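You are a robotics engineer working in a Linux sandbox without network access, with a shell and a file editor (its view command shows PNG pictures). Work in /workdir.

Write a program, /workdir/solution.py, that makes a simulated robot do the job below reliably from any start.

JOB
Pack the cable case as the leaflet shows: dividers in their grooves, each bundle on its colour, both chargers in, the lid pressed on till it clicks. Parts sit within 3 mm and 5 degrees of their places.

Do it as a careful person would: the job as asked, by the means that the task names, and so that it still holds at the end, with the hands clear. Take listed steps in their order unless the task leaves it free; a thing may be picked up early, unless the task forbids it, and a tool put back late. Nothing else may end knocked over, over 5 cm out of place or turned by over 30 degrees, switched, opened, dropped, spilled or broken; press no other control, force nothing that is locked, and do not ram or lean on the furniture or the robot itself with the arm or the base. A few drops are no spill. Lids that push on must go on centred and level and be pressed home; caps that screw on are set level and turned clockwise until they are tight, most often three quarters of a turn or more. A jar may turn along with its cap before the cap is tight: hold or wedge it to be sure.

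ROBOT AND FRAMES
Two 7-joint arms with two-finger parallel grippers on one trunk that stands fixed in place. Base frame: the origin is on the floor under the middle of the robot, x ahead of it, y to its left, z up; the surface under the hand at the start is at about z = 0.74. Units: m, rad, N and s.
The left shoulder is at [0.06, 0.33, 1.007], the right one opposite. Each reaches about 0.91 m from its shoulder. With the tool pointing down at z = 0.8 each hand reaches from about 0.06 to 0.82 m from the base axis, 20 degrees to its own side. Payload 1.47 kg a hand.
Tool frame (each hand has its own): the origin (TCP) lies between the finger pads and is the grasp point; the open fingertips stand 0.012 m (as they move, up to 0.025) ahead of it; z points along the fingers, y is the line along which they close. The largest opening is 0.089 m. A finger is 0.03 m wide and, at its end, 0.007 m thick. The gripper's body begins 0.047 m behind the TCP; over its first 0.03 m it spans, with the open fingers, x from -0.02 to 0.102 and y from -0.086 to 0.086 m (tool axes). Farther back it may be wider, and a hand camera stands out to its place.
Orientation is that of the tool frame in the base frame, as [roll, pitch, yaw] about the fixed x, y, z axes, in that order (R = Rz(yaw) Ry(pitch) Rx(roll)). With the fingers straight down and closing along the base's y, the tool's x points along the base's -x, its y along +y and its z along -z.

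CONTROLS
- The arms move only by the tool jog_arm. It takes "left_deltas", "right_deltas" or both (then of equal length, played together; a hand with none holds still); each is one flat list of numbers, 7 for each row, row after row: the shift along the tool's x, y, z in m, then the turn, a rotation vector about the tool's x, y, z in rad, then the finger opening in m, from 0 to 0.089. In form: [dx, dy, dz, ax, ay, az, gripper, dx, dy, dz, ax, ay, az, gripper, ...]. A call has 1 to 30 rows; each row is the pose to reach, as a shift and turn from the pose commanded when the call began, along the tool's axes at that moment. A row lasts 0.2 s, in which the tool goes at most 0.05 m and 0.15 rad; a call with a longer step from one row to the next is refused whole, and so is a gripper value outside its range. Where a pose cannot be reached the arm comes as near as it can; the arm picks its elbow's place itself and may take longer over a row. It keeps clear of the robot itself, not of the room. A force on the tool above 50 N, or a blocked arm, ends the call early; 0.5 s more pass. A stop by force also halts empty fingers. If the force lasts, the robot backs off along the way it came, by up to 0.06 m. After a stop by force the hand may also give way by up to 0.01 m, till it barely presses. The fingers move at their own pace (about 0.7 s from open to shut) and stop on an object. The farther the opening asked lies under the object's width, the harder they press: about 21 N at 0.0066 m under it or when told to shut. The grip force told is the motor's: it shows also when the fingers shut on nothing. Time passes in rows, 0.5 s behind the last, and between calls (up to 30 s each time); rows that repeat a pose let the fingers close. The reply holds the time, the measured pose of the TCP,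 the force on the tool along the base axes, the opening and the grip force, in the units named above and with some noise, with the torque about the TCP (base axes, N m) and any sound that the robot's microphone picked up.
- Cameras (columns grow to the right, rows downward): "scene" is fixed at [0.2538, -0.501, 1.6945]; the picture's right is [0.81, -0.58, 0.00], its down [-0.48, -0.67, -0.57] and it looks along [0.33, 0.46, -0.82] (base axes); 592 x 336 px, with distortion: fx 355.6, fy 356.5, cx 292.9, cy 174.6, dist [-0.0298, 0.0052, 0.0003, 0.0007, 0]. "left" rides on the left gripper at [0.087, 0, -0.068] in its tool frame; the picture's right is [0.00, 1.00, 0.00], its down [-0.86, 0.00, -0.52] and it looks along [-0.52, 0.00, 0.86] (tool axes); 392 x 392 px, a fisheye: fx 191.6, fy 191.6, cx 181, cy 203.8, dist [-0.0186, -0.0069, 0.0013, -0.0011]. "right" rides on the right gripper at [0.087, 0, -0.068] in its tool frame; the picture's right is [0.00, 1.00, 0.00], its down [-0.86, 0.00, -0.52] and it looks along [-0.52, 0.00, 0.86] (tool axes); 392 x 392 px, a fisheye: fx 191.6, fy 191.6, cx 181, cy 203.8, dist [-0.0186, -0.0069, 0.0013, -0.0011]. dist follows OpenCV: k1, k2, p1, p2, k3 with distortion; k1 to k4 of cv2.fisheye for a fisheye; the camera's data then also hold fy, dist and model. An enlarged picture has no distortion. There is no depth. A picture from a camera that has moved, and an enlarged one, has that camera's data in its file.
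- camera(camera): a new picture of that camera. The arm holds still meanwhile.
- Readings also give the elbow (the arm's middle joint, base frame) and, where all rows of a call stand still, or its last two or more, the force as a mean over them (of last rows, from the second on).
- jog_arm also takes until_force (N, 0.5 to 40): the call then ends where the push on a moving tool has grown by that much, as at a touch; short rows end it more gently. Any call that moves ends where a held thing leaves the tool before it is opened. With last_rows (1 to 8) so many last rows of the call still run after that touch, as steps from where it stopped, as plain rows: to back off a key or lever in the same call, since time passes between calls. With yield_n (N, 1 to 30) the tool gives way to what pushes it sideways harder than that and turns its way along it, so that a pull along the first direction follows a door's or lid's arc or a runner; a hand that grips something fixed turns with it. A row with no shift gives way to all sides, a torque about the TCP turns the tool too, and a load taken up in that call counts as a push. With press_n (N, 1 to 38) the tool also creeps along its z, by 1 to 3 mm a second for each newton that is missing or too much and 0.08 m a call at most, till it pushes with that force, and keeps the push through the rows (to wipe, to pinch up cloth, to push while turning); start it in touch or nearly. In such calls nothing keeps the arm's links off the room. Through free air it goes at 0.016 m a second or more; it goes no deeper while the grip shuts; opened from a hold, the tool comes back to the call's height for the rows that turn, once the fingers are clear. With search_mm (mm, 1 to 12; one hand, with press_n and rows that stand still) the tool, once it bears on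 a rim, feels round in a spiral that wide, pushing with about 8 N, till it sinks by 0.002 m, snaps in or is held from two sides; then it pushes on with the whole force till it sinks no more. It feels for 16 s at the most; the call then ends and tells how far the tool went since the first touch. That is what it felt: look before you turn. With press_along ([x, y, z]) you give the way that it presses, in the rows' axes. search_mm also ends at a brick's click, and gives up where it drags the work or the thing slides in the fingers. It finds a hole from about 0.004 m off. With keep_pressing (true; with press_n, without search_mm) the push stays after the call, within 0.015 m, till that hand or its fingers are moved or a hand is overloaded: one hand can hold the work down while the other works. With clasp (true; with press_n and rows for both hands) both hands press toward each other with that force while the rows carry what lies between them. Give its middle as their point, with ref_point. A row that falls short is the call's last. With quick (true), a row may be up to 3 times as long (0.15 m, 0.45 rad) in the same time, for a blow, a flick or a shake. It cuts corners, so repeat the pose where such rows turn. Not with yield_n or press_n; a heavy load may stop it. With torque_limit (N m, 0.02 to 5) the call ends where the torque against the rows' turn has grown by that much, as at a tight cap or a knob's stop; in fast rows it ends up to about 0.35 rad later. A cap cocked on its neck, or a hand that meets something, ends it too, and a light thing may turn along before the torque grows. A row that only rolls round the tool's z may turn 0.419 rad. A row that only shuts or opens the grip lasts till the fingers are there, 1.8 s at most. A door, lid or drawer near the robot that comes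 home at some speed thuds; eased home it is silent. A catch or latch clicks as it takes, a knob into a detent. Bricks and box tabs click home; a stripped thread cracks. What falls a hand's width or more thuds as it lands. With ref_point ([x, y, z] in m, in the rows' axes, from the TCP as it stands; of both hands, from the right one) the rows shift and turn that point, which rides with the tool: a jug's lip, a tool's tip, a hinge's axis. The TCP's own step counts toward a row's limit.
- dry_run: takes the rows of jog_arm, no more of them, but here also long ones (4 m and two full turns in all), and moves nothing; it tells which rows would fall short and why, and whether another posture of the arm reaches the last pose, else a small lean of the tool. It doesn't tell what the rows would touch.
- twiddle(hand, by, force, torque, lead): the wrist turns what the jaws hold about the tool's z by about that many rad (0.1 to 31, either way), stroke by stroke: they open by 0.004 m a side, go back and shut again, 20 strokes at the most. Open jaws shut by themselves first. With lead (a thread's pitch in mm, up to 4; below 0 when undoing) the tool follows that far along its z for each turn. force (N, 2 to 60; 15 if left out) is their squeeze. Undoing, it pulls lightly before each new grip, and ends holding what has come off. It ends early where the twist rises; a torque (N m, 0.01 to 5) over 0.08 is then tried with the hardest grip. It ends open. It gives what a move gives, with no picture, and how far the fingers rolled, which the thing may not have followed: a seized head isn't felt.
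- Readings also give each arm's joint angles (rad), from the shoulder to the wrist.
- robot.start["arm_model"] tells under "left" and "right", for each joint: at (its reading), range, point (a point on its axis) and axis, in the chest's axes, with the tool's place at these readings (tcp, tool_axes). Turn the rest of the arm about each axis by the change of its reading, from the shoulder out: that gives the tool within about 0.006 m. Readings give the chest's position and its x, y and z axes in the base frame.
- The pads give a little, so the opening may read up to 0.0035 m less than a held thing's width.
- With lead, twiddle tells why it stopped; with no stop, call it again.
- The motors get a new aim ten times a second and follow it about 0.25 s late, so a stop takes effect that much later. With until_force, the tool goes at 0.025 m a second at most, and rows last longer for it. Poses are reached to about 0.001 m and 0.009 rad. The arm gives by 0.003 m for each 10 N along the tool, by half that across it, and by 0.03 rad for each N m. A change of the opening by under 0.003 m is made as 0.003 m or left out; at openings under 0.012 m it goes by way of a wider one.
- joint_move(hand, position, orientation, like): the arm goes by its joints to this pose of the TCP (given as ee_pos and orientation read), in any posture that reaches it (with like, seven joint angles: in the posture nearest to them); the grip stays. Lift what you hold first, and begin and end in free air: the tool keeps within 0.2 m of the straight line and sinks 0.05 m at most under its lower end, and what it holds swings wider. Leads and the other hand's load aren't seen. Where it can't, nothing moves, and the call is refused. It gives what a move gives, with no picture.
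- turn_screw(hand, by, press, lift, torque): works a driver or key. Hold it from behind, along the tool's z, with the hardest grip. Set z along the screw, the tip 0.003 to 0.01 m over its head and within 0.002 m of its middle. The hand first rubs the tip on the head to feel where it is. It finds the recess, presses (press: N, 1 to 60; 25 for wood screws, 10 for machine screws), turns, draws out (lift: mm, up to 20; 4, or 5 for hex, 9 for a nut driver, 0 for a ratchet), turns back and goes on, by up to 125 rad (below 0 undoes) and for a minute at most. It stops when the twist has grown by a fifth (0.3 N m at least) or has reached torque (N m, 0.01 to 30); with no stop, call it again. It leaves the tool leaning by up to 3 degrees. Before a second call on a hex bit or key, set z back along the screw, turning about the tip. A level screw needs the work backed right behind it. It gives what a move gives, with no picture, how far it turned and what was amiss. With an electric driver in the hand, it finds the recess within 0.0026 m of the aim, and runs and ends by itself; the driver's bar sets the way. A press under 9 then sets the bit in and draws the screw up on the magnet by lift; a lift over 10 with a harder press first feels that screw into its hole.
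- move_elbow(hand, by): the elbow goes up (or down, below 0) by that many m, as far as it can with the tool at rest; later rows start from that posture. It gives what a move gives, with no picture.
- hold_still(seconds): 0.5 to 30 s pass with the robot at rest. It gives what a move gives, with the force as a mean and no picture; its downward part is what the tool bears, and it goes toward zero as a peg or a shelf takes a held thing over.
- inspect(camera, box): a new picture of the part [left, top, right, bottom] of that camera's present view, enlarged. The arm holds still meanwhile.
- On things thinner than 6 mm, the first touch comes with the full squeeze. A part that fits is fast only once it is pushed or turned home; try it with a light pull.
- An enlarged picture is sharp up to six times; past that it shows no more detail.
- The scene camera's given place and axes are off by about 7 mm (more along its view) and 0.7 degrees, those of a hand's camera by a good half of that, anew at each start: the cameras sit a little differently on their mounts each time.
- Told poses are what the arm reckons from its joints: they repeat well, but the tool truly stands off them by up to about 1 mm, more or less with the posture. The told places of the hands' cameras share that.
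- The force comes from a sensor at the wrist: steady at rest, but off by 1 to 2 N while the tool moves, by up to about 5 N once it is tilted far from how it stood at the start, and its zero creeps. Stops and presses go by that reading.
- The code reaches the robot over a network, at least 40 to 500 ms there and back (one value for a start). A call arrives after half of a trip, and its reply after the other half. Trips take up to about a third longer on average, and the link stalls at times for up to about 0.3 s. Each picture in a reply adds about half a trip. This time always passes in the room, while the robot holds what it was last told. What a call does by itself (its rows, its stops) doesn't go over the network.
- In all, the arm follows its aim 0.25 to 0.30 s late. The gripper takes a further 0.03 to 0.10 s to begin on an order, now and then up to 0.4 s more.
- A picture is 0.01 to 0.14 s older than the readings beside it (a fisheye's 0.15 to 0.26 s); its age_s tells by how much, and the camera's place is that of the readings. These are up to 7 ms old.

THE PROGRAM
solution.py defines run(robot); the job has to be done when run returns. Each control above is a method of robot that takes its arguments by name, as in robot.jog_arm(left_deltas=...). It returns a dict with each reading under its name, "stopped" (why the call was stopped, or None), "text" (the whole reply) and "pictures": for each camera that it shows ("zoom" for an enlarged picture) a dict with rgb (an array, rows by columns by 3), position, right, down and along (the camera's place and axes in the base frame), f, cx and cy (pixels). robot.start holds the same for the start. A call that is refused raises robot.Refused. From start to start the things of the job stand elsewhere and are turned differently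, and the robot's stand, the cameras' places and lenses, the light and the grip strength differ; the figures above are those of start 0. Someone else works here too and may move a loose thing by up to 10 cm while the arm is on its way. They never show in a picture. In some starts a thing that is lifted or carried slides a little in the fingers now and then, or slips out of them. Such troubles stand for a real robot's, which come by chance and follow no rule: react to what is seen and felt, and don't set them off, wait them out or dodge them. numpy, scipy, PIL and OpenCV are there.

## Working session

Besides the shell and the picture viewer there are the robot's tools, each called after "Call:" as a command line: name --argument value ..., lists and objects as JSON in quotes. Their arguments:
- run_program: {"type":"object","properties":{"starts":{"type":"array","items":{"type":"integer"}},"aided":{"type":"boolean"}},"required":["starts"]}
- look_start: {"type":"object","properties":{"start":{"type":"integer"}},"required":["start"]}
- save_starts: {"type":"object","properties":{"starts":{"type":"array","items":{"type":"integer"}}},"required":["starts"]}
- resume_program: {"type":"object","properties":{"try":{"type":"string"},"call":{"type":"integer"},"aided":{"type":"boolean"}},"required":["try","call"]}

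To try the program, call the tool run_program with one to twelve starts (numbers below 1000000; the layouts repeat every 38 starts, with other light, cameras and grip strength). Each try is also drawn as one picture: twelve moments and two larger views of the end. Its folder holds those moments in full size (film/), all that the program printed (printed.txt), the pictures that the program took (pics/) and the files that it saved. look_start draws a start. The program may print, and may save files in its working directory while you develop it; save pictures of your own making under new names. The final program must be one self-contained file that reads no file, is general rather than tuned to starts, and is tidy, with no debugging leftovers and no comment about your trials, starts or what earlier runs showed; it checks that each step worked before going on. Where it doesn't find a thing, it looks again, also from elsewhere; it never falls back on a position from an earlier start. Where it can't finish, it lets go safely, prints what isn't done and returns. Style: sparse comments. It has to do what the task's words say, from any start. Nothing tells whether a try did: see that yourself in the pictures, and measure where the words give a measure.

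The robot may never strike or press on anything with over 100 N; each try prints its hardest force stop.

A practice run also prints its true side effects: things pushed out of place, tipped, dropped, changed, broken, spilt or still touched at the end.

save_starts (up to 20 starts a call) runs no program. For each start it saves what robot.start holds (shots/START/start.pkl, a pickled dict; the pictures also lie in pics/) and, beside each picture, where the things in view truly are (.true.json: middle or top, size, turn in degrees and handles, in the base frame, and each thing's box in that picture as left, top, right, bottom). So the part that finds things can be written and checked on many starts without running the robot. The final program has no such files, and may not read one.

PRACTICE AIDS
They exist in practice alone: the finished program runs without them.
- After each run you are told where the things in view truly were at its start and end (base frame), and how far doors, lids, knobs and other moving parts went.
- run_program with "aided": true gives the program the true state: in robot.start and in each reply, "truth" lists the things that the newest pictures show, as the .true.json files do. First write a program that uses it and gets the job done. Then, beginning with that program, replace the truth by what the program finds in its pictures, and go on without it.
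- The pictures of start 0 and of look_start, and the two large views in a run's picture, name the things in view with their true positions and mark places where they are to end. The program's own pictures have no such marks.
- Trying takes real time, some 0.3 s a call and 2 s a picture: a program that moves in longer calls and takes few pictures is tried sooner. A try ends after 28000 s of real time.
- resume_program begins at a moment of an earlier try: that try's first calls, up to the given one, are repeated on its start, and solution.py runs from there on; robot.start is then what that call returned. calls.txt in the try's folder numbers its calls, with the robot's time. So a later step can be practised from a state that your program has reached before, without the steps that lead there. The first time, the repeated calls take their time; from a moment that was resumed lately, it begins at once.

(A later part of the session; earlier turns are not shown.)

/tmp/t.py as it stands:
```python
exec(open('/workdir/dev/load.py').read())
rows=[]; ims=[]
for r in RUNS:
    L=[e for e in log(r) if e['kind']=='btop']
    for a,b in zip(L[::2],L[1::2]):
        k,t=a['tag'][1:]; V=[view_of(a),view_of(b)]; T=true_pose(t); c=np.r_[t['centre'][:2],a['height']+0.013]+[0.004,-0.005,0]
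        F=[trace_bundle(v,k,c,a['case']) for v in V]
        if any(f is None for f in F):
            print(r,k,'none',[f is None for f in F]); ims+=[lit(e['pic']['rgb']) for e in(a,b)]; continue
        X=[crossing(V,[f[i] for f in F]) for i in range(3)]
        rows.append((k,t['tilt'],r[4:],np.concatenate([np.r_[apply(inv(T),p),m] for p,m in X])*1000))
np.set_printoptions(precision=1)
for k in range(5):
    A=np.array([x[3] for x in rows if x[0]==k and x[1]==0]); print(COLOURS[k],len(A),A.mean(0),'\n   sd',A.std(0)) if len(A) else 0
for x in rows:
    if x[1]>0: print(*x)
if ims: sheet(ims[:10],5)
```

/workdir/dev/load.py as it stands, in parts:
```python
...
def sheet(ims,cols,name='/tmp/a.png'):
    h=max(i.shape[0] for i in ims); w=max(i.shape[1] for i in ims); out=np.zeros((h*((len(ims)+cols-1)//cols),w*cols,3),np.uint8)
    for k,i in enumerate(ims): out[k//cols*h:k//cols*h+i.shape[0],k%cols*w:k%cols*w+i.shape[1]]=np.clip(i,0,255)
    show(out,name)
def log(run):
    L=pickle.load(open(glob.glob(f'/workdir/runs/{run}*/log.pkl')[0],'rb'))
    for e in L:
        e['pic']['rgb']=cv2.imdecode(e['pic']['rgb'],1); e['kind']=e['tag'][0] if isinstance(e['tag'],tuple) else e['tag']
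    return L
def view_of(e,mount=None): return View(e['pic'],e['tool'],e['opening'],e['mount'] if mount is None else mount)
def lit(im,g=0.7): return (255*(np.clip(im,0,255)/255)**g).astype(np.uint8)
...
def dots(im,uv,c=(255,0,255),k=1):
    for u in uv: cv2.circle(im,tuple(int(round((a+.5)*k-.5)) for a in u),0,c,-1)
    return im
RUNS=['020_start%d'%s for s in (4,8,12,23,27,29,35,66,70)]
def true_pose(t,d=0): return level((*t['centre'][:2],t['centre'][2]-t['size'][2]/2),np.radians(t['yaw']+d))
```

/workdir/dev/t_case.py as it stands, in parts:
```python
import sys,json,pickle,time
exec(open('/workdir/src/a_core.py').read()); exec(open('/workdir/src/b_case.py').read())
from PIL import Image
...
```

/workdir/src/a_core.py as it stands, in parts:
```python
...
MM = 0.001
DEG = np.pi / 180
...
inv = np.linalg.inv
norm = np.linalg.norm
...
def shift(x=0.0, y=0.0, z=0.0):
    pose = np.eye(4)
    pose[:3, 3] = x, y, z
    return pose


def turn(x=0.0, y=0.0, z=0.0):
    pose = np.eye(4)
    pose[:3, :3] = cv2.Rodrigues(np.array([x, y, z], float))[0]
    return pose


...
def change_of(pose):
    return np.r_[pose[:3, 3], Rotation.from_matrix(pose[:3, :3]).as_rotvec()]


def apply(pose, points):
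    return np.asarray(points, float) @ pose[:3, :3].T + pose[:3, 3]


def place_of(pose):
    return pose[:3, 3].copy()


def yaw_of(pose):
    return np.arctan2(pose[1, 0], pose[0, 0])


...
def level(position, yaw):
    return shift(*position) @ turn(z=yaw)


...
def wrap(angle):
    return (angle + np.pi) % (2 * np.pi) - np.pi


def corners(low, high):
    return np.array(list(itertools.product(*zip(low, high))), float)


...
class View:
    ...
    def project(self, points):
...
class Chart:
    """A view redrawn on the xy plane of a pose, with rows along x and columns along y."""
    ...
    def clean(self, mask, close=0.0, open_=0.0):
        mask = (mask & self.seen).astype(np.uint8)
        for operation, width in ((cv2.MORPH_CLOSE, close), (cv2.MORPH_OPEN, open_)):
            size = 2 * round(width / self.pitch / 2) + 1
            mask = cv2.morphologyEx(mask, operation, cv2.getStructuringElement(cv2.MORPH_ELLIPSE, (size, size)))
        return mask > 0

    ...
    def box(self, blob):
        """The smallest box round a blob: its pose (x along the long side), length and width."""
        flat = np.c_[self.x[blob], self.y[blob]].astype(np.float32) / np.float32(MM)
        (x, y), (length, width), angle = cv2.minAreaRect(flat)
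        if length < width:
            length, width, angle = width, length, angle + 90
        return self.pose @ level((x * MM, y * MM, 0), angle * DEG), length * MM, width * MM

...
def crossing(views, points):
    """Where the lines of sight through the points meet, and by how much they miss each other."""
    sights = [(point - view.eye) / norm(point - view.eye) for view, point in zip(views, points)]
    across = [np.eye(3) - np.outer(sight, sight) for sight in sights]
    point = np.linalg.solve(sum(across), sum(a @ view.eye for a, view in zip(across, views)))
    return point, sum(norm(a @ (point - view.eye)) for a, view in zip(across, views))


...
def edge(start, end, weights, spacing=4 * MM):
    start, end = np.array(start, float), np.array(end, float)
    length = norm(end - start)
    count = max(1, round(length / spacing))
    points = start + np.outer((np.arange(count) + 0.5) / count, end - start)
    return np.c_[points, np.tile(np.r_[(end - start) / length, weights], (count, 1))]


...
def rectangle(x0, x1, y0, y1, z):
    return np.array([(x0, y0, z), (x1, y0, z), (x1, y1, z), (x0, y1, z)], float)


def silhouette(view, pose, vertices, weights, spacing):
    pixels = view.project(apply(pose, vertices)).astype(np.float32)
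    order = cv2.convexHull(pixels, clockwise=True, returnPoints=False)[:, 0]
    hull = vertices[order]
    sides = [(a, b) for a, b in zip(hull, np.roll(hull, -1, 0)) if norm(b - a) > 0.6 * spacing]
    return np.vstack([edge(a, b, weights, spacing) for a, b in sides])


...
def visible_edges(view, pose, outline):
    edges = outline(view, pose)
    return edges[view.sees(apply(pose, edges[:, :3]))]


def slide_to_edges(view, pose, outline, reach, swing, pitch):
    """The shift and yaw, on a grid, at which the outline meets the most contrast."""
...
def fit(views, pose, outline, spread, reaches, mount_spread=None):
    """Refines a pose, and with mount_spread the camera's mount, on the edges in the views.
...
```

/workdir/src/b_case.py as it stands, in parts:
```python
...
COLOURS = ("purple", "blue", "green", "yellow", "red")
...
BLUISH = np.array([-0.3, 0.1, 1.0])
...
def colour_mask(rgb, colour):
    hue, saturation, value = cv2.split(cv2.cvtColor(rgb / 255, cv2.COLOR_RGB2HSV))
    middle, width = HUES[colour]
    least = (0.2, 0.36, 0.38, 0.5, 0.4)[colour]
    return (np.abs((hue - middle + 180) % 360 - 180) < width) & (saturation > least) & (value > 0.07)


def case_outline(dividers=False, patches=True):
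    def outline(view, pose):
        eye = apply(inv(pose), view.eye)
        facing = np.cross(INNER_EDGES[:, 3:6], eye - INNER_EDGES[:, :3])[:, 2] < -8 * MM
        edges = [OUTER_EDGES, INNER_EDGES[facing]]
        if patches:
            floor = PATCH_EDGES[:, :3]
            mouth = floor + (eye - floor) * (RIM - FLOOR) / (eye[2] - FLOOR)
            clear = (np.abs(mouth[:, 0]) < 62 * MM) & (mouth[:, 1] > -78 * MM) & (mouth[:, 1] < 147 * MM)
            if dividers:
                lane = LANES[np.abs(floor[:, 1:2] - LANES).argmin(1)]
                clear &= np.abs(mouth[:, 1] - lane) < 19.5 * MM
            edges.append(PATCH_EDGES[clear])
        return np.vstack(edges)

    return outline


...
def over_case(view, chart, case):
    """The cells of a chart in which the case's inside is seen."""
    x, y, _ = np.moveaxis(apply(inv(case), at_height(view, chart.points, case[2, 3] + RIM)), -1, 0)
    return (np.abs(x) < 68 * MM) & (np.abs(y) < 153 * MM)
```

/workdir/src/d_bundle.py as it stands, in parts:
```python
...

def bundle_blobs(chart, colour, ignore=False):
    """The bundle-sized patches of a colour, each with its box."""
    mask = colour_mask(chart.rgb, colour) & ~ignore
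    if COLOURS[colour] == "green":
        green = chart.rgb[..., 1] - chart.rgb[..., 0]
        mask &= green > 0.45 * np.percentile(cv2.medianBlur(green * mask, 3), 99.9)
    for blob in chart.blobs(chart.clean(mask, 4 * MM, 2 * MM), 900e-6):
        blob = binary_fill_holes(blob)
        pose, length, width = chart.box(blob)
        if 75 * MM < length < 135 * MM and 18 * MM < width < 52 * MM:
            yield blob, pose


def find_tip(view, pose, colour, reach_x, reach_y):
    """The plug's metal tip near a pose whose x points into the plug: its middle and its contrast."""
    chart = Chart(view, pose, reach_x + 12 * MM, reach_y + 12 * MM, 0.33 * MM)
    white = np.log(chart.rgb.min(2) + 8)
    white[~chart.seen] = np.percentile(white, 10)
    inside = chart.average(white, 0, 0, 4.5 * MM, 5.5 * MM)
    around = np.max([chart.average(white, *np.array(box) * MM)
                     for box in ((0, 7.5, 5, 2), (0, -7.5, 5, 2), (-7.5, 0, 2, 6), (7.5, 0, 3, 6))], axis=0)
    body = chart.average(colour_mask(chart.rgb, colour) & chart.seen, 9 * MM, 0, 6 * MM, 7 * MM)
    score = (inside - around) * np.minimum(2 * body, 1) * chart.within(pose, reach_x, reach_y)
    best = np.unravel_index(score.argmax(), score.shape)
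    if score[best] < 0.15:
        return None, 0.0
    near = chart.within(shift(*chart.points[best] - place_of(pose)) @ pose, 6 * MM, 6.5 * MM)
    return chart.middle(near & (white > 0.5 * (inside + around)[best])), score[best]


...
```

```bash
cd /workdir; cat > /tmp/t2.py <<'E'
exec(open('/workdir/dev/load.py').read())
ims=[]
for r,k,i in (('27',3,0),('35',3,1),('70',3,0),('12',2,0),('12',2,1),('29',2,0),('70',2,0)):
    e=[e for e in log('020_start'+r) if e['kind']=='btop' and e['tag'][1]==k][i]; v=view_of(e); t=e['tag'][2]
    ch=Chart(v,true_pose(t)@shift(z=0.013),0.075,0.04,0.0003); hsv=cv2.cvtColor(ch.rgb/255,cv2.COLOR_RGB2HSV)
    m=colour_mask(ch.rgb,k); im=lit(ch.rgb); im2=im.copy(); im2[m]=im2[m]//2+np.uint8([120,0,120]); ims.append(np.vstack([im,im2]))
    wood=(np.abs(hsv[...,0]-36)<7)&(hsv[...,2]>0.15); print(r,k,np.percentile(hsv[m],[10,50,90],axis=0).T.ravel(),'wood',np.percentile(hsv[wood],[10,50,90],axis=0).T.ravel() if wood.any() else 0)
sheet(ims,7)
E
python3 /tmp/t2.py
```

```text
27 3 [44.57 49.54 51.86  0.57  0.7   0.78  0.16  0.37  0.51] wood [38.44 39.97 41.54  0.45  0.48  0.51  0.28  0.37  0.43]
35 3 [45.54 51.36 53.94  0.53  0.66  0.8   0.14  0.35  0.55] wood [40.05 41.68 42.72  0.37  0.42  0.48  0.22  0.31  0.41]
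70 3 [48.76 52.42 53.98  0.56  0.67  0.75  0.15  0.37  0.49] wood [41.23 42.19 42.82  0.37  0.41  0.43  0.3   0.37  0.41]
12 2 [121.62 127.58 135.24   0.42   0.47   0.53   0.13   0.26   0.34] wood [38.75 39.51 40.57  0.41  0.44  0.48  0.31  0.38  0.42]
12 2 [123.02 127.67 134.47   0.41   0.47   0.53   0.11   0.24   0.31] wood [38.61 39.55 40.93  0.4   0.43  0.47  0.24  0.35  0.38]
29 2 [124.77 131.49 140.09   0.41   0.46   0.54   0.12   0.25   0.35] wood [34.98 36.58 39.13  0.4   0.43  0.46  0.25  0.37  0.43]
70 2 [126.51 133.71 142.73   0.41   0.49   0.55   0.12   0.25   0.35] wood [41.53 42.37 42.88  0.36  0.4   0.43  0.3   0.35  0.43]
```

View /tmp/a.png

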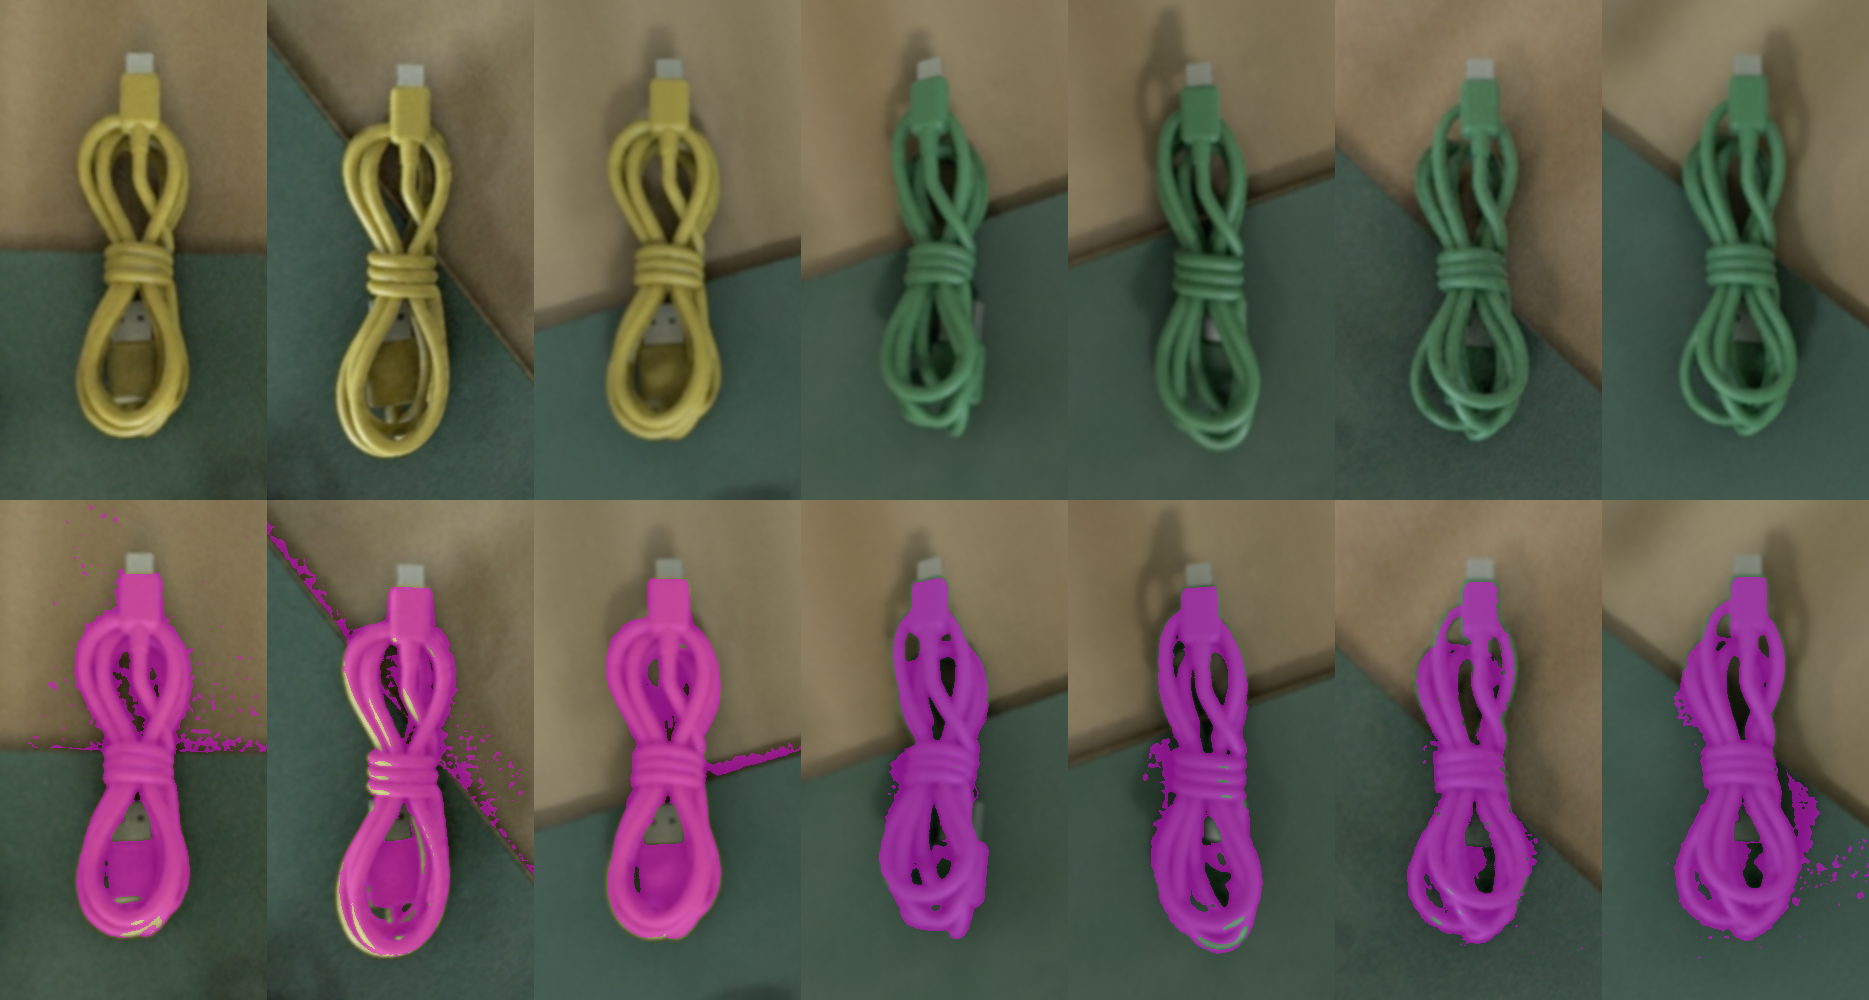

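```bash
cd /workdir; python3 - <<'E'
s=open('src/d_bundle.py').read()
s=s.replace('''    mask = colour_mask(chart.rgb, colour) & ~ignore
    if COLOURS[colour] == "green":
        green = chart.rgb[..., 1] - chart.rgb[..., 0]
        mask &= green > 0.45 * np.percentile(cv2.medianBlur(green * mask, 3), 99.9)
''','''    chroma = np.ptp(chart.rgb, axis=2) * (colour_mask(chart.rgb, colour) & chart.seen & ~ignore)
    mask = chroma > 0.45 * np.sort(chroma, axis=None)[-round(200e-6 / chart.pitch**2)]
''').replace("ignore=False","ignore")
s=s.replace("white = np.log(chart.rgb.min(2) + 8)","white = np.log(whiteness(chart.rgb) + 25)")
open('src/d_bundle.py','w').write(s)
s=open('src/b_case.py').read()
s=s.replace('''def case_outline(''','''def whiteness(rgb):
    return np.maximum(2 * rgb.min(-1) - rgb.max(-1), 0)


def case_outline(''')
open('src/b_case.py','w').write(s)
E
python3 /tmp/t.py
```

```text
purple 8 [-53.3  -3.6  23.4   0.3 -20.5  -2.5  15.    0.4  28.6  -1.4  14.4   0.8] 
   sd [0.7 0.6 0.7 0.1 0.5 0.5 0.8 0.3 0.7 0.6 0.8 0.2]
blue 8 [-52.5   0.3  23.5   0.2 -19.1  -0.1  15.5   0.6  29.4   1.2  15.4   0.6] 
   sd [0.9 0.8 0.5 0.2 1.  1.1 1.5 0.5 0.8 1.1 1.3 0.4]
green 1 [-52.6   2.3  23.9   0.2 -20.4   0.1  15.3   0.1  28.2   0.6  15.5   0.9] 
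   sd [0. 0. 0. 0. 0. 0. 0. 0. 0. 0. 0. 0.]
yellow 3 [-52.4   1.9  22.8   0.2 -18.9   0.4  14.6   0.9  30.5   0.8  14.4   0.6] 
   sd [0.2 0.7 0.3 0.1 0.4 0.6 0.5 0.3 0.3 0.8 0.8 0.3]
red 9 [-53.5  -2.5  23.4   0.3 -21.2  -0.5  14.9   0.3  28.   -0.7  15.3   0.6] 
   sd [0.6 0.6 0.5 0.1 0.5 0.6 0.9 0.2 0.5 0.5 0.6 0.3]
3 6 start4 [-53.5   0.3  17.7   0.  -18.5  -1.6  16.2   0.3  30.7  -1.7  17.6   0.1]
2 31 start4 [-51.3  -2.5  16.8   0.  -15.6   1.3  13.3   1.6  32.4   0.1  19.    0. ]
2 7 start8 [-53.1   2.6  16.6   0.2 -18.4   0.7  12.1   1.6  29.9   1.3  19.6   0.8]
2 23 start12 [-52.8  -0.9  16.4   0.4 -16.3   1.1  17.3   2.3  30.4   1.2  21.5   0.5]
3 28 start23 [-52.    5.7  21.3   0.2 -18.8   0.3  15.1   0.7  32.2   1.4  16.9   0.4]
2 8 start23 [-53.3   1.7  21.    0.2 -18.9   0.6  17.1   1.1  29.3   1.2  17.2   0. ]
3 6 start27 [-53.2   1.9  18.7   0.3 -18.4   0.2  17.9   0.3  30.9   0.1  19.4   0.4]
0 7 start27 [-53.1  -3.3  18.5   0.  -18.   -1.6  17.    0.1  30.3  -0.4  17.4   0.3]
3 19 start29 [-52.4   2.8  28.6   0.6 -20.7  -1.2  17.    0.8  29.4  -0.6  15.3   1.8]
2 6 start29 [-51.3   2.4  18.6   0.5 -15.7  -0.1  15.6   1.5  32.4  -0.2  17.3   0.1]
3 17 start35 [-52.6   3.   16.1   0.4 -17.1  -0.7  16.5   2.4  31.7  -0.4  21.4   0.6]
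2 22 start35 [-53.2  -0.1  15.9   0.  -18.1   2.2  11.4   1.3  30.    2.6  20.4   0.5]
2 7 start66 [-52.3   1.   18.2   0.1 -17.5  -1.5  15.6   0.7  30.8  -0.7  16.5   0.5]
1 167 start66 [-52.   -0.6   6.8   0.1 -17.7   1.5  14.9   1.1  34.9   1.2   4.8   2.4]
3 8 start70 [-52.2   1.1  18.    0.3 -16.9  -0.5  18.8   0.4  31.6  -0.3  20.9   0.2]
2 6 start70 [-52.8   2.2  19.    0.  -17.6  -0.   16.5   0.7  30.6  -0.1  18.3   0.5]
```

```bash
cd /workdir; cat > src/e_charger.py <<'E'


# A charger. Its origin is the middle of its body's underside; the prongs point along x.

CHARGER = np.vstack([
    corners(-half, half) + (0, 0, 11.5 * MM)
    for half in np.array([(21, 15.5, 9), (18.5, 18, 8.5), (18.5, 15, 11.5)]) * MM
])


def charger_outline(view, pose):
    return silhouette(view, pose, CHARGER, BLUISH, 2.5 * MM)


def charger_blobs(chart, ignore):
    white = cv2.medianBlur(whiteness(chart.rgb), 3) * (chart.seen & ~ignore)
    mask = white > 0.6 * np.sort(white, axis=None)[-round(500e-6 / chart.pitch**2)]
    for blob in chart.blobs(chart.clean(mask, 3 * MM, 12 * MM), 700e-6):
        pose, length, width = chart.box(blob)
        if 30 * MM < length < 62 * MM and 24 * MM < width < 56 * MM:
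            yield pose


def prong_contrast(view, pose):
    chart = Chart(view, pose @ shift(0.031, 0, 0.013), 4 * MM, 14 * MM, 0.25 * MM)
    profile = chart.rgb.mean(0)
    ridge = np.minimum(*(norm(profile - np.roll(profile, side, 0), axis=1) for side in (-10, 10)))
    ridge = np.minimum(ridge, np.roll(ridge, -51))[np.abs(chart.y[0] + 6.35 * MM) < 3.5 * MM]
    return ridge.max() / view.rgb.mean()


def measure_charger(views, centre, case):
    """A charger's pose from two views of a point near it, or None."""
    boxes = []
    for view in views:
        chart = Chart(view, shift(*centre), 0.07, 0.07, MM)
        blobs = charger_blobs(chart, over_case(view, chart, case))
        boxes.append(min(blobs, key=lambda box: norm(place_of(box) - centre), default=None))
        if boxes[-1] is None:
            return None
    x, y, z = crossing(views, [place_of(box) for box in boxes])[0]
    guesses = [level((x, y, np.clip(z - centre[2], -0.01, 0.01) + centre[2] - 0.016), yaw_of(boxes[0]) + k * np.pi / 2)
               for k in range(2)]
    spread, reaches = (4 * MM, 4 * MM, 5 * MM, 0.15, 0.15, 0.15), np.array([5, 4, 3, 2, 1.5, 1, 0.8]) * MM
    pose, _, share = max((fit(views, guess, charger_outline, spread, reaches) for guess in guesses), key=lambda r: r[2])
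    ends = [pose, pose @ turn(z=np.pi)]
    contrasts = [sum(prong_contrast(view, end) for view in views) for end in ends]
    print(round(share,2), np.round(contrasts,2), end=' ')
    return ends[np.argmax(contrasts)] if share > 0.55 and max(contrasts) > 2 * min(contrasts) else None
E
cat > /tmp/t.py <<'E'
exec(open('/workdir/dev/load.py').read())
ims=[]
for r in RUNS:
    A=log(r); L=[e for e in A if e['kind']=='chtop']; P=[e for e in A if e['kind']=='ch']
    for a,b,p in zip(L[::2],L[1::2],P):
        t=a['tag'][1]; V=[view_of(a),view_of(b)]; T=true_pose(t,90)@shift(-0.008); c=np.r_[t['centre'][:2],a['height']+0.016]+[0.004,-0.005,0]
        X=measure_charger(V,c,a['case'])
        if X is None: print(r,'none'); ims+=[lit(e['pic']['rgb']) for e in(a,b)]; continue
        d=change_of(inv(T)@X); v=view_of(p)
        Y,_,sh=fit([v],X,charger_outline,(3*MM,3*MM,0.7*MM,0.02,0.02,0.05),np.array([4,3,2,1,0.8])*MM); d2=change_of(inv(X)@Y)
        print(r[4:],t['tilt'],d[:3]*1000,d[3:]/DEG,'pre',round(sh,2),d2[:3]*1000,d2[3:]/DEG)
        if len(ims)<6 and t['tilt']>3:
            ims+=[dots(lit(e['pic']['rgb']),w.project(apply(Q,charger_outline(w,Q)[:,:3]))) for e,w,Q in((a,V[0],X),(p,v,Y))]
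if ims: sheet(ims[:10],5)
E
python3 /tmp/t.py
```

```text
0.97 [5.92 0.03] start4 0 [ 0.72 -1.33  1.44] [0.16 0.31 0.13] pre 0.99 [0.1  0.44 0.09] [-0.04 -0.15  0.04]
0.94 [0.03 5.75] start4 0 [-0.11  1.17  2.1 ] [-0.29 -0.16  0.68] pre 1.0 [-0.6   0.39 -0.69] [ 0.08  0.4  -0.13]
1.0 [0.03 4.66] start8 0 [ 1.49 -2.87  0.24] [-1.05  0.01 -0.31] pre 1.0 [ 0.03  0.7  -0.25] [ 0.3   0.04 -0.1 ]
0.88 [0.1  3.75] start8 12 [ 0.32 -1.19 -0.49] [  4.65 -10.39  -0.44] pre 1.0 [ 0.41  1.25 -0.39] [ 0.09  0.03 -0.27]
0.99 [0.04 3.6 ] start12 0 [-2.5   0.95 -0.13] [-0.19  0.38 -0.35] pre 1.0 [ 0.12  0.35 -0.9 ] [-0.07  0.45 -0.18]
0.79 [4.95 0.03] start12 0 [-0.22  1.76  1.59] [-1.63 -0.4  -0.14] pre 0.96 [ 0.09 -0.02 -0.69] [ 0.16 -0.33  0.34]
1.0 [0.02 6.26] start23 0 [ 2.26  1.49 -1.5 ] [ 0.51  0.11 -0.22] pre 1.0 [0.47 0.58 0.19] [-0.11  0.12  0.09]
0.95 [0.04 5.89] start23 16 [ 1.06 -0.56 -2.77] [  2.66 -15.04  -0.63] pre 1.0 [ 0.66  0.6  -0.45] [-0.4  -0.27  0.25]
1.0 [6.09 0.15] start27 0 [-2.83 -0.4   0.55] [-0.26 -0.01  0.13] pre 0.99 [-0.19  0.37 -0.09] [ 0.07 -0.22  0.01]
0.85 [0.11 5.65] start27 0 [ 3.25 -0.4   0.6 ] [ 0.48 -0.02 -0.37] pre 1.0 [-0.87  0.44  0.04] [-0.07 -0.07  0.02]
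0.99 [0.04 4.44] start29 0 [-1.41  0.77  0.87] [ 1.03  0.78 -0.18] pre 1.0 [0.06 0.81 0.1 ] [-0.42 -0.03  0.18]
0.66 [0.02 2.41] start29 13 [-0.33  1.16  0.45] [ 5.51 -2.26  0.08] pre 0.62 [0.08 0.36 0.07] [ 0.41  0.13 -0.35]
0.99 [2.84 0.02] start35 0 [-1.83 -1.28  1.26] [-2.41  0.21  0.09] pre 1.0 [ 0.95  1.38 -0.05] [ 0.07 -0.17 -0.38]
0.87 [0.04 4.8 ] start35 0 [-1.33  1.24  1.43] [-0.9   3.97  0.85] pre 0.99 [-0.2   0.55  0.7 ] [ 0.16 -0.63 -0.29]
0.99 [0.04 5.42] start66 0 [-1.31  0.76  0.56] [ 0.35 -0.65  0.57] pre 1.0 [0.17 0.63 0.32] [-0.1  -0.04  0.03]
0.99 [0.03 4.37] start66 0 [ 0.72  1.17 -0.02] [ 0.18 -0.21 -0.46] pre 1.0 [2.16 1.11 0.67] [-0.05 -0.13 -0.  ]
0.97 [2.22 0.06] start70 15 [-1.04 -4.57  0.04] [-14.14   0.85   0.54] pre 1.0 [ 1.36 -0.48  0.38] [-0.44  0.02 -0.08]
0.88 [0.03 4.79] start70 0 [ 0.68  1.64 -0.32] [0.94 0.18 0.13] pre 1.0 [0.88 1.59 0.56] [-0.29 -0.26  0.26]
```

```bash
cd /workdir; sed -i '/print(round(share,2), np.round(contrasts,2)/d' src/e_charger.py
cat > src/c_divider.py <<'E'


# A divider. Its origin is the middle of its lower edge; x runs along it.

DIVIDER_END, DIVIDER_TOP = 66.5 * MM, 31 * MM
DIVIDER_FACE = rectangle(-DIVIDER_END, DIVIDER_END, -1.5 * MM, 1.5 * MM, DIVIDER_TOP)
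DIVIDER_EDGES = np.vstack([
    edge(DIVIDER_FACE[k], DIVIDER_FACE[(k + 1) % 4], BLUISH, (3, 0.75)[k % 2] * MM) for k in range(4)
])


def divider_outline(view, pose):
    """The top's edges, less those under which a face shows."""
    outward = np.cross(DIVIDER_EDGES[:, 3:6], (0, 0, 1))
    return DIVIDER_EDGES[((apply(inv(pose), view.eye) - DIVIDER_EDGES[:, :3]) * outward).sum(1) < 0.7 * MM]


def divider_blobs(view, chart, ignore):
    """The poses of the standing dividers in a chart drawn at the height of their tops."""
    white = whiteness(chart.rgb) * (chart.seen & ~ignore)
    bright = cv2.dilate(white, np.ones((round(24 * MM / chart.pitch) | 1,) * 2))
    ridge = white - cv2.morphologyEx(white, cv2.MORPH_OPEN, np.ones((round(30 * MM / chart.pitch) | 1,) * 2))
    for blob in chart.blobs((white > 0.62 * bright) & (ridge > 0.5 * view.rgb.mean()), 200e-6):
        pose, length, width = chart.box(blob)
        if 122 * MM < length < 150 * MM and width < 22 * MM:
            away = -np.sign(apply(inv(pose), view.eye)[1])
            yield pose @ shift(0, away * max(width / 2 - 2.5 * MM, 0), -DIVIDER_TOP)
E
cat > src/f_lid.py <<'E'


# The lid. Its origin is the middle of its lower edge; its handle runs along x.

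LID_HALF, LID_TOP, HANDLE_TOP = np.array([158.5, 73.5]) * MM, 11.5 * MM, 29 * MM
LID = corners((*-LID_HALF, 0), (*LID_HALF, LID_TOP))
HANDLE = np.vstack([corners((-35, -8, 11.5), (35, 8, 27)), corners((-33.5, -6.5, 29), (33.5, 6.5, 29))[::2]]) * MM


def lid_outline(view, pose):
    return silhouette(view, pose, LID, BLUISH, 5 * MM)


def handle_outline(view, pose):
    return silhouette(view, pose, HANDLE, np.array([0.5, -1.2, 0.9]), 2 * MM)


def lid_blobs(chart, ignore):
    rgb = cv2.blur(chart.rgb, (5, 5))
    greyness = whiteness(rgb) / (rgb.max(2) + 1)
    for least in (0.6, 0.68, 0.52, 0.76, 0.44):
        for blob in chart.blobs(chart.clean((greyness > least) & ~ignore, 0, 40 * MM), 0.03):
            pose, length, width = chart.box(blob)
            if abs(length - 2 * LID_HALF[0]) < 25 * MM and abs(width - 2 * LID_HALF[1]) < 22 * MM:
                yield pose @ shift(z=-LID_TOP)
E
cat > /tmp/t.py <<'E'
exec(open('/workdir/dev/load.py').read())
ims=[]
def ov(e,v,Q,ol,k=1): return dots(lit(e['pic']['rgb']),v.project(apply(Q,visible_edges(v,Q,ol)[:,:3])))
for r in RUNS:
    A=log(r); g=lambda k:[e for e in A if e['kind']==k]
    e=g('sR')[0]; v=view_of(e); C=e['case']; ch=Chart(v,C@shift(0.01,-0.2,0.034),0.26,0.2,MM); ig=over_case(v,ch,C)
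    D=list(divider_blobs(v,ch,ig)); print(r[4:],'div',[tuple(apply(inv(C),place_of(d))[:2].round(3)*1000) .__repr__().replace('np.float64','') for d in D])
    ch=Chart(v,C@shift(0.01,-0.2,0.016),0.26,0.2,1.5*MM); n=len(list(charger_blobs(ch,over_case(v,ch,C))))
    e=g('div')[0]; v=view_of(e); T=true_pose(e['tag'][1]); T[2,3]=e['height']+0.003; Q=slide_to_edges(v,T@shift(0.005,0.004)@turn(z=0.03),divider_outline,10*MM,0.08,MM)
    Q,_,sh=fit([v],Q,divider_outline,(3*MM,3*MM,0.5*MM,0.002,0.002,0.03),np.array([2,1.2,0.8,0.6])*MM); d=change_of(inv(T)@Q)
    print('   ch',n,'div',round(sh,2),d[:3]*1000,d[3:]/DEG,end='')
    e=g('sL')[0]; v=view_of(e); C=e['case']; ch=Chart(v,C@shift(0.01,0.25,0.013),0.26,0.28,1.3*MM); ig=over_case(v,ch,C)
    print(' bundles',[len(list(bundle_blobs(ch,k,ig))) for k in range(5)])
    e=g('sLid')[0]; v=view_of(e); C=e['case']; T=true_pose(e['tag'][1]); T[2,3]=e['height']; ch=Chart(v,C@shift(0.01,0,LID_TOP),0.27,0.3,2*MM)
    B=list(lid_blobs(ch,over_case(v,ch,C))); print('   lid',len(B),end=' ')
    if B:
        Q=slide_to_edges(v,B[0],lid_outline,10*MM,0.05,2*MM); Q,_,sh=fit([v],Q,lid_outline,(3*MM,3*MM,0.5*MM,0.002,0.002,0.03),np.array([3,2,1.2,1])*MM); 
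        if abs(wrap(yaw_of(Q)-yaw_of(T)))>2: Q=Q@turn(z=np.pi)
        d=change_of(inv(T)@Q); print(round(sh,2),d[:3]*1000,(d[5:]/DEG),end=' ')
    else: Q=T
    e,e2=g('lid'); v=view_of(e); v2=view_of(e2); sp=(3*MM,3*MM,0.5*MM,0.002,0.002,0.03)
    Q1,_,sh=fit([v],Q,lid_outline,sp,np.array([4,3,2,1.2,1])*MM); d=change_of(inv(Q)@Q1); print('pre',round(sh,2),d[:3]*1000,d[5:]/DEG,end=' ')
    Q2,_,sh=fit([v2],Q1,handle_outline,sp,np.array([3,2,1.2,0.8])*MM); d=change_of(inv(Q1)@Q2); print('handle',round(sh,2),d[:3]*1000,d[5:]/DEG)
    if len(ims)<10: ims+=[ov(e,v,Q1,lid_outline),ov(e2,v2,Q2,handle_outline)]
sheet(ims[::2]+ims[1::2],5)
E
python3 /tmp/t.py
```

```text
start4 div ['((248.0), (-311.0))', '((-34.0), (-280.0))', '((73.0), (-280.0))', '((2.0), (-280.0))', '((38.0), (-280.0))', '((6.0), (-400.0))']
   ch 2 div 1.0 [-0.22  1.7   0.07] [0.   0.   0.01] bundles [1, 1, 1, 1, 1]
   lid 2 0.7 [-0.01 -0.21 -0.1 ] [0.04] pre 0.9 [0.1  0.19 0.19] [-0.04] handle 0.48 [-1.75 -0.36 -0.06] [-0.7]
start8 div ['((-32.0), (-280.0))', '((4.0), (-279.0))', '((39.0), (-280.0))', '((75.0), (-279.0))']
   ch 2 div 0.87 [-0.24 -2.41  0.06] [ 0.    0.   -0.18] bundles [1, 1, 1, 1, 1]
   lid 2 0.82 [-0.2   0.6  -0.11] [-0.12] pre 1.0 [ 0.06 -0.5  -0.29] [-0.07] handle 0.39 [-1.58  0.1  -0.07] [-1.13]
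start12 div ['((3.0), (-279.0))', '((-33.0), (-280.0))', '((39.0), (-280.0))', '((75.0), (-280.0))']
   ch 2 div 1.0 [-2.87 -0.13  0.  ] [-0.   0.  -0.1] bundles [1, 1, 1, 1, 1]
   lid 1 0.69 [ 0.25  0.54 -0.4 ] [-0.25] pre 0.96 [-0.59  0.02 -0.25] [0.14] handle 0.62 [-0.83  0.48 -0.2 ] [0.03]
start23 div ['((-34.0), (-280.0))', '((2.0), (-280.0))', '((73.0), (-279.0))', '((38.0), (-280.0))', '((-76.0), (-98.0))']
   ch 1 div 0.99 [-0.02 -1.92  0.09] [-0.    0.   -0.05] bundles [1, 1, 1, 1, 1]
   lid 1 0.88 [-0.32  1.12  0.13] [-0.07] pre 1.0 [-0.7  -0.16 -0.28] [0.01] handle 0.63 [-0.82 -0.4  -0.12] [-0.13]
start27 div ['((-32.0), (-281.0))', '((4.0), (-280.0))', '((39.0), (-280.0))', '((74.0), (-281.0))']
   ch 2 div 0.57 [-1.01 -2.1   0.02] [ 0.    0.   -0.12] bundles [1, 1, 1, 1, 1]
   lid 2 0.85 [-0.76 -1.21  0.56] [-0.1] pre 1.0 [ 0.46 -0.57 -1.35] [0.03] handle 0.45 [ 1.54  1.17 -0.03] [0.59]
start29 div ['((253.0), (-291.0))', '((-33.0), (-280.0))', '((3.0), (-280.0))', '((39.0), (-280.0))', '((74.0), (-280.0))']
   ch 2 div 1.0 [-1.89  2.02 -0.  ] [-0.   -0.    0.07] bundles [1, 1, 1, 1, 1]
   lid 2 0.86 [ 2.18 -1.01 -0.14] [-0.23] pre 0.94 [-3.61  0.83  0.18] [-0.18] handle 0.59 [ 0.97  0.25 -0.16] [-0.18]
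start35 div ['((-35.0), (-280.0))', '((2.0), (-281.0))', '((38.0), (-281.0))', '((73.0), (-280.0))', '((11.0), (-399.0))']
   ch 2 div 1.0 [-0.96  2.    0.  ] [0.  0.  0.1] bundles [1, 1, 1, 1, 1]
   lid 0 pre 0.96 [0.72 0.64 0.09] [0.02] handle 0.62 [-1.   -0.61 -0.09] [0.45]
start66 div ['((252.0), (-313.0))', '((-34.0), (-280.0))', '((38.0), (-279.0))', '((3.0), (-279.0))', '((74.0), (-279.0))']
   ch 2 div 0.99 [-2.01  2.27  0.06] [ 0.   -0.    0.05] bundles [1, 0, 1, 1, 1]
   lid 2 0.65 [ 1.91 -0.46 -0.19] [-0.22] pre 0.93 [-1.82  0.18 -0.72] [0.18] handle 0.65 [-0.66  0.33 -0.09] [0.03]
start70 div ['((-34.0), (-279.0))', '((2.0), (-279.0))', '((38.0), (-279.0))', '((73.0), (-280.0))']
   ch 1 div 0.68 [0.04 1.89 0.04] [-0.    0.    0.01] bundles [1, 1, 1, 1, 1]
   lid 1 0.74 [-0.19  1.14 -1.37] [-0.52] pre 0.89 [ 1.71 -0.31  0.17] [0.53] handle 0.57 [3.63 2.12 0.03] [-0.55]
```

View /tmp/a.png

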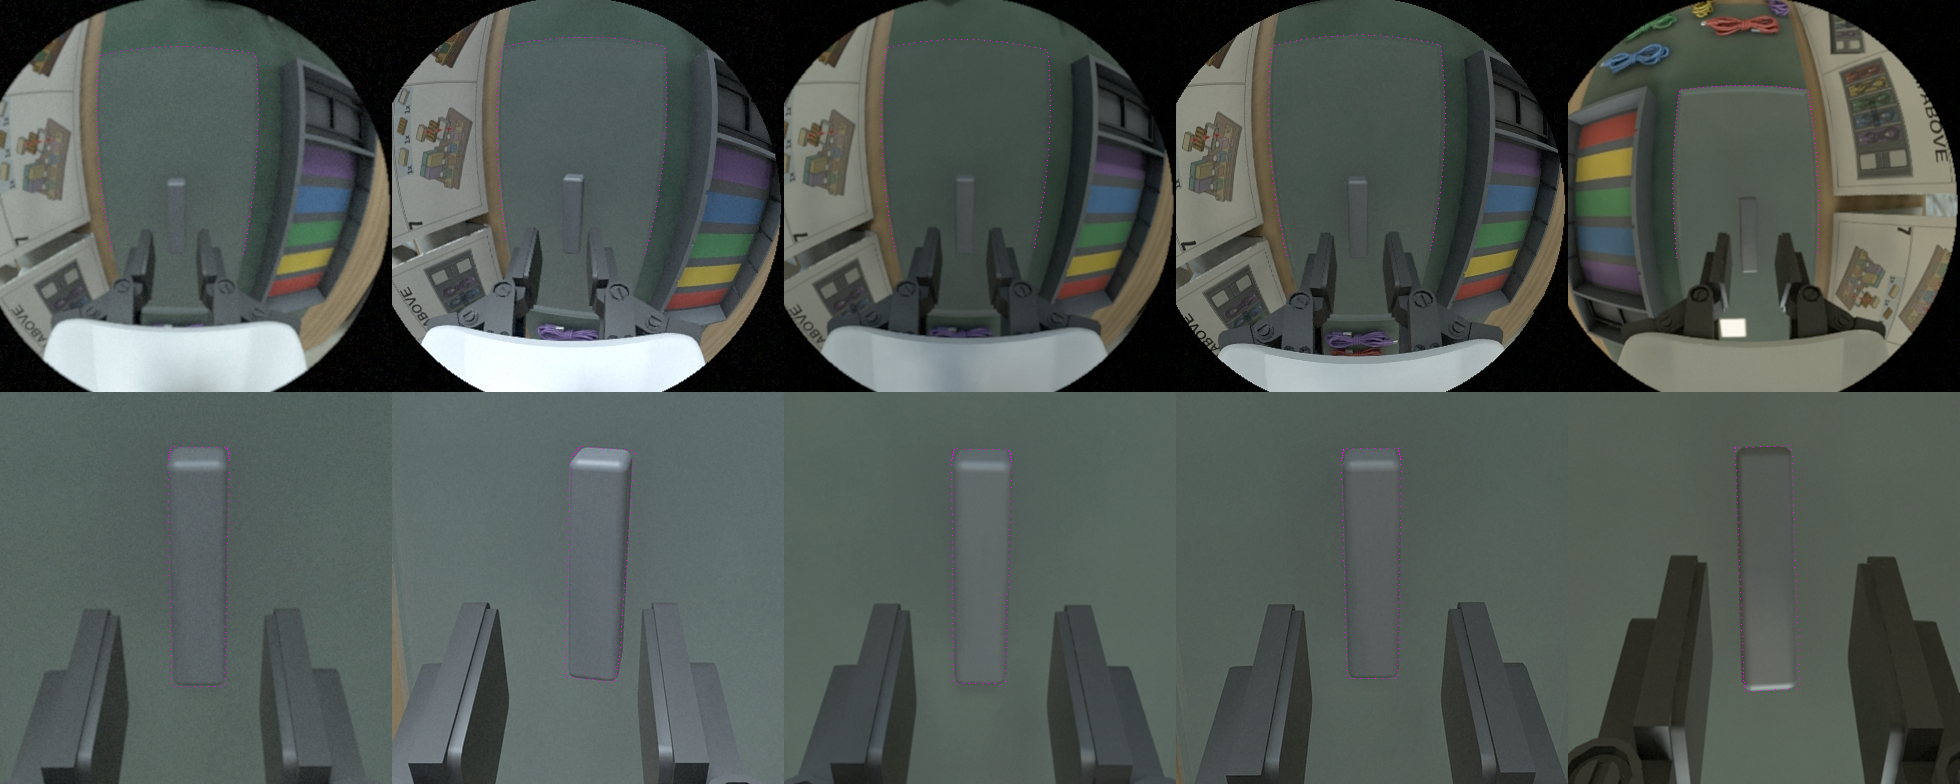

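```bash
cd /workdir; cat > /tmp/t2.py <<'E'
exec(open('/workdir/dev/load.py').read())
ims=[]
e=[e for e in log('020_start66') if e['kind']=='sL'][0]; v=view_of(e); C=e['case']; ch=Chart(v,C@shift(0.01,0.25,0.013),0.26,0.28,1.3*MM); ig=over_case(v,ch,C)
chroma = np.ptp(ch.rgb, axis=2) * (colour_mask(ch.rgb, 1) & ch.seen & ~ig); th=np.sort(chroma, axis=None)[-round(200e-6 / ch.pitch**2)]; print(th)
im=lit(ch.rgb); ims.append(im.copy()); im[chroma>0.45*th]=(255,0,255); ims.append(im)
for r in ('35','70'):
    e=[e for e in log('020_start'+r) if e['kind']=='sLid'][0]; v=view_of(e); C=e['case'];ch=Chart(v,C@shift(0.01,0,LID_TOP),0.27,0.3,1.5*MM)
    rgb=cv2.blur(ch.rgb,(5,5)); g=whiteness(rgb)/(rgb.max(2)+1); ims+=[lit(ch.rgb),np.dstack([g*255]*3)]
for r in ('27','70'):
    e=[e for e in log('020_start'+r) if e['kind']=='div'][0]; ims.append(lit(e['pic']['rgb']))
sheet(ims,4)
E
python3 /tmp/t2.py
```

```text
52.22223
```

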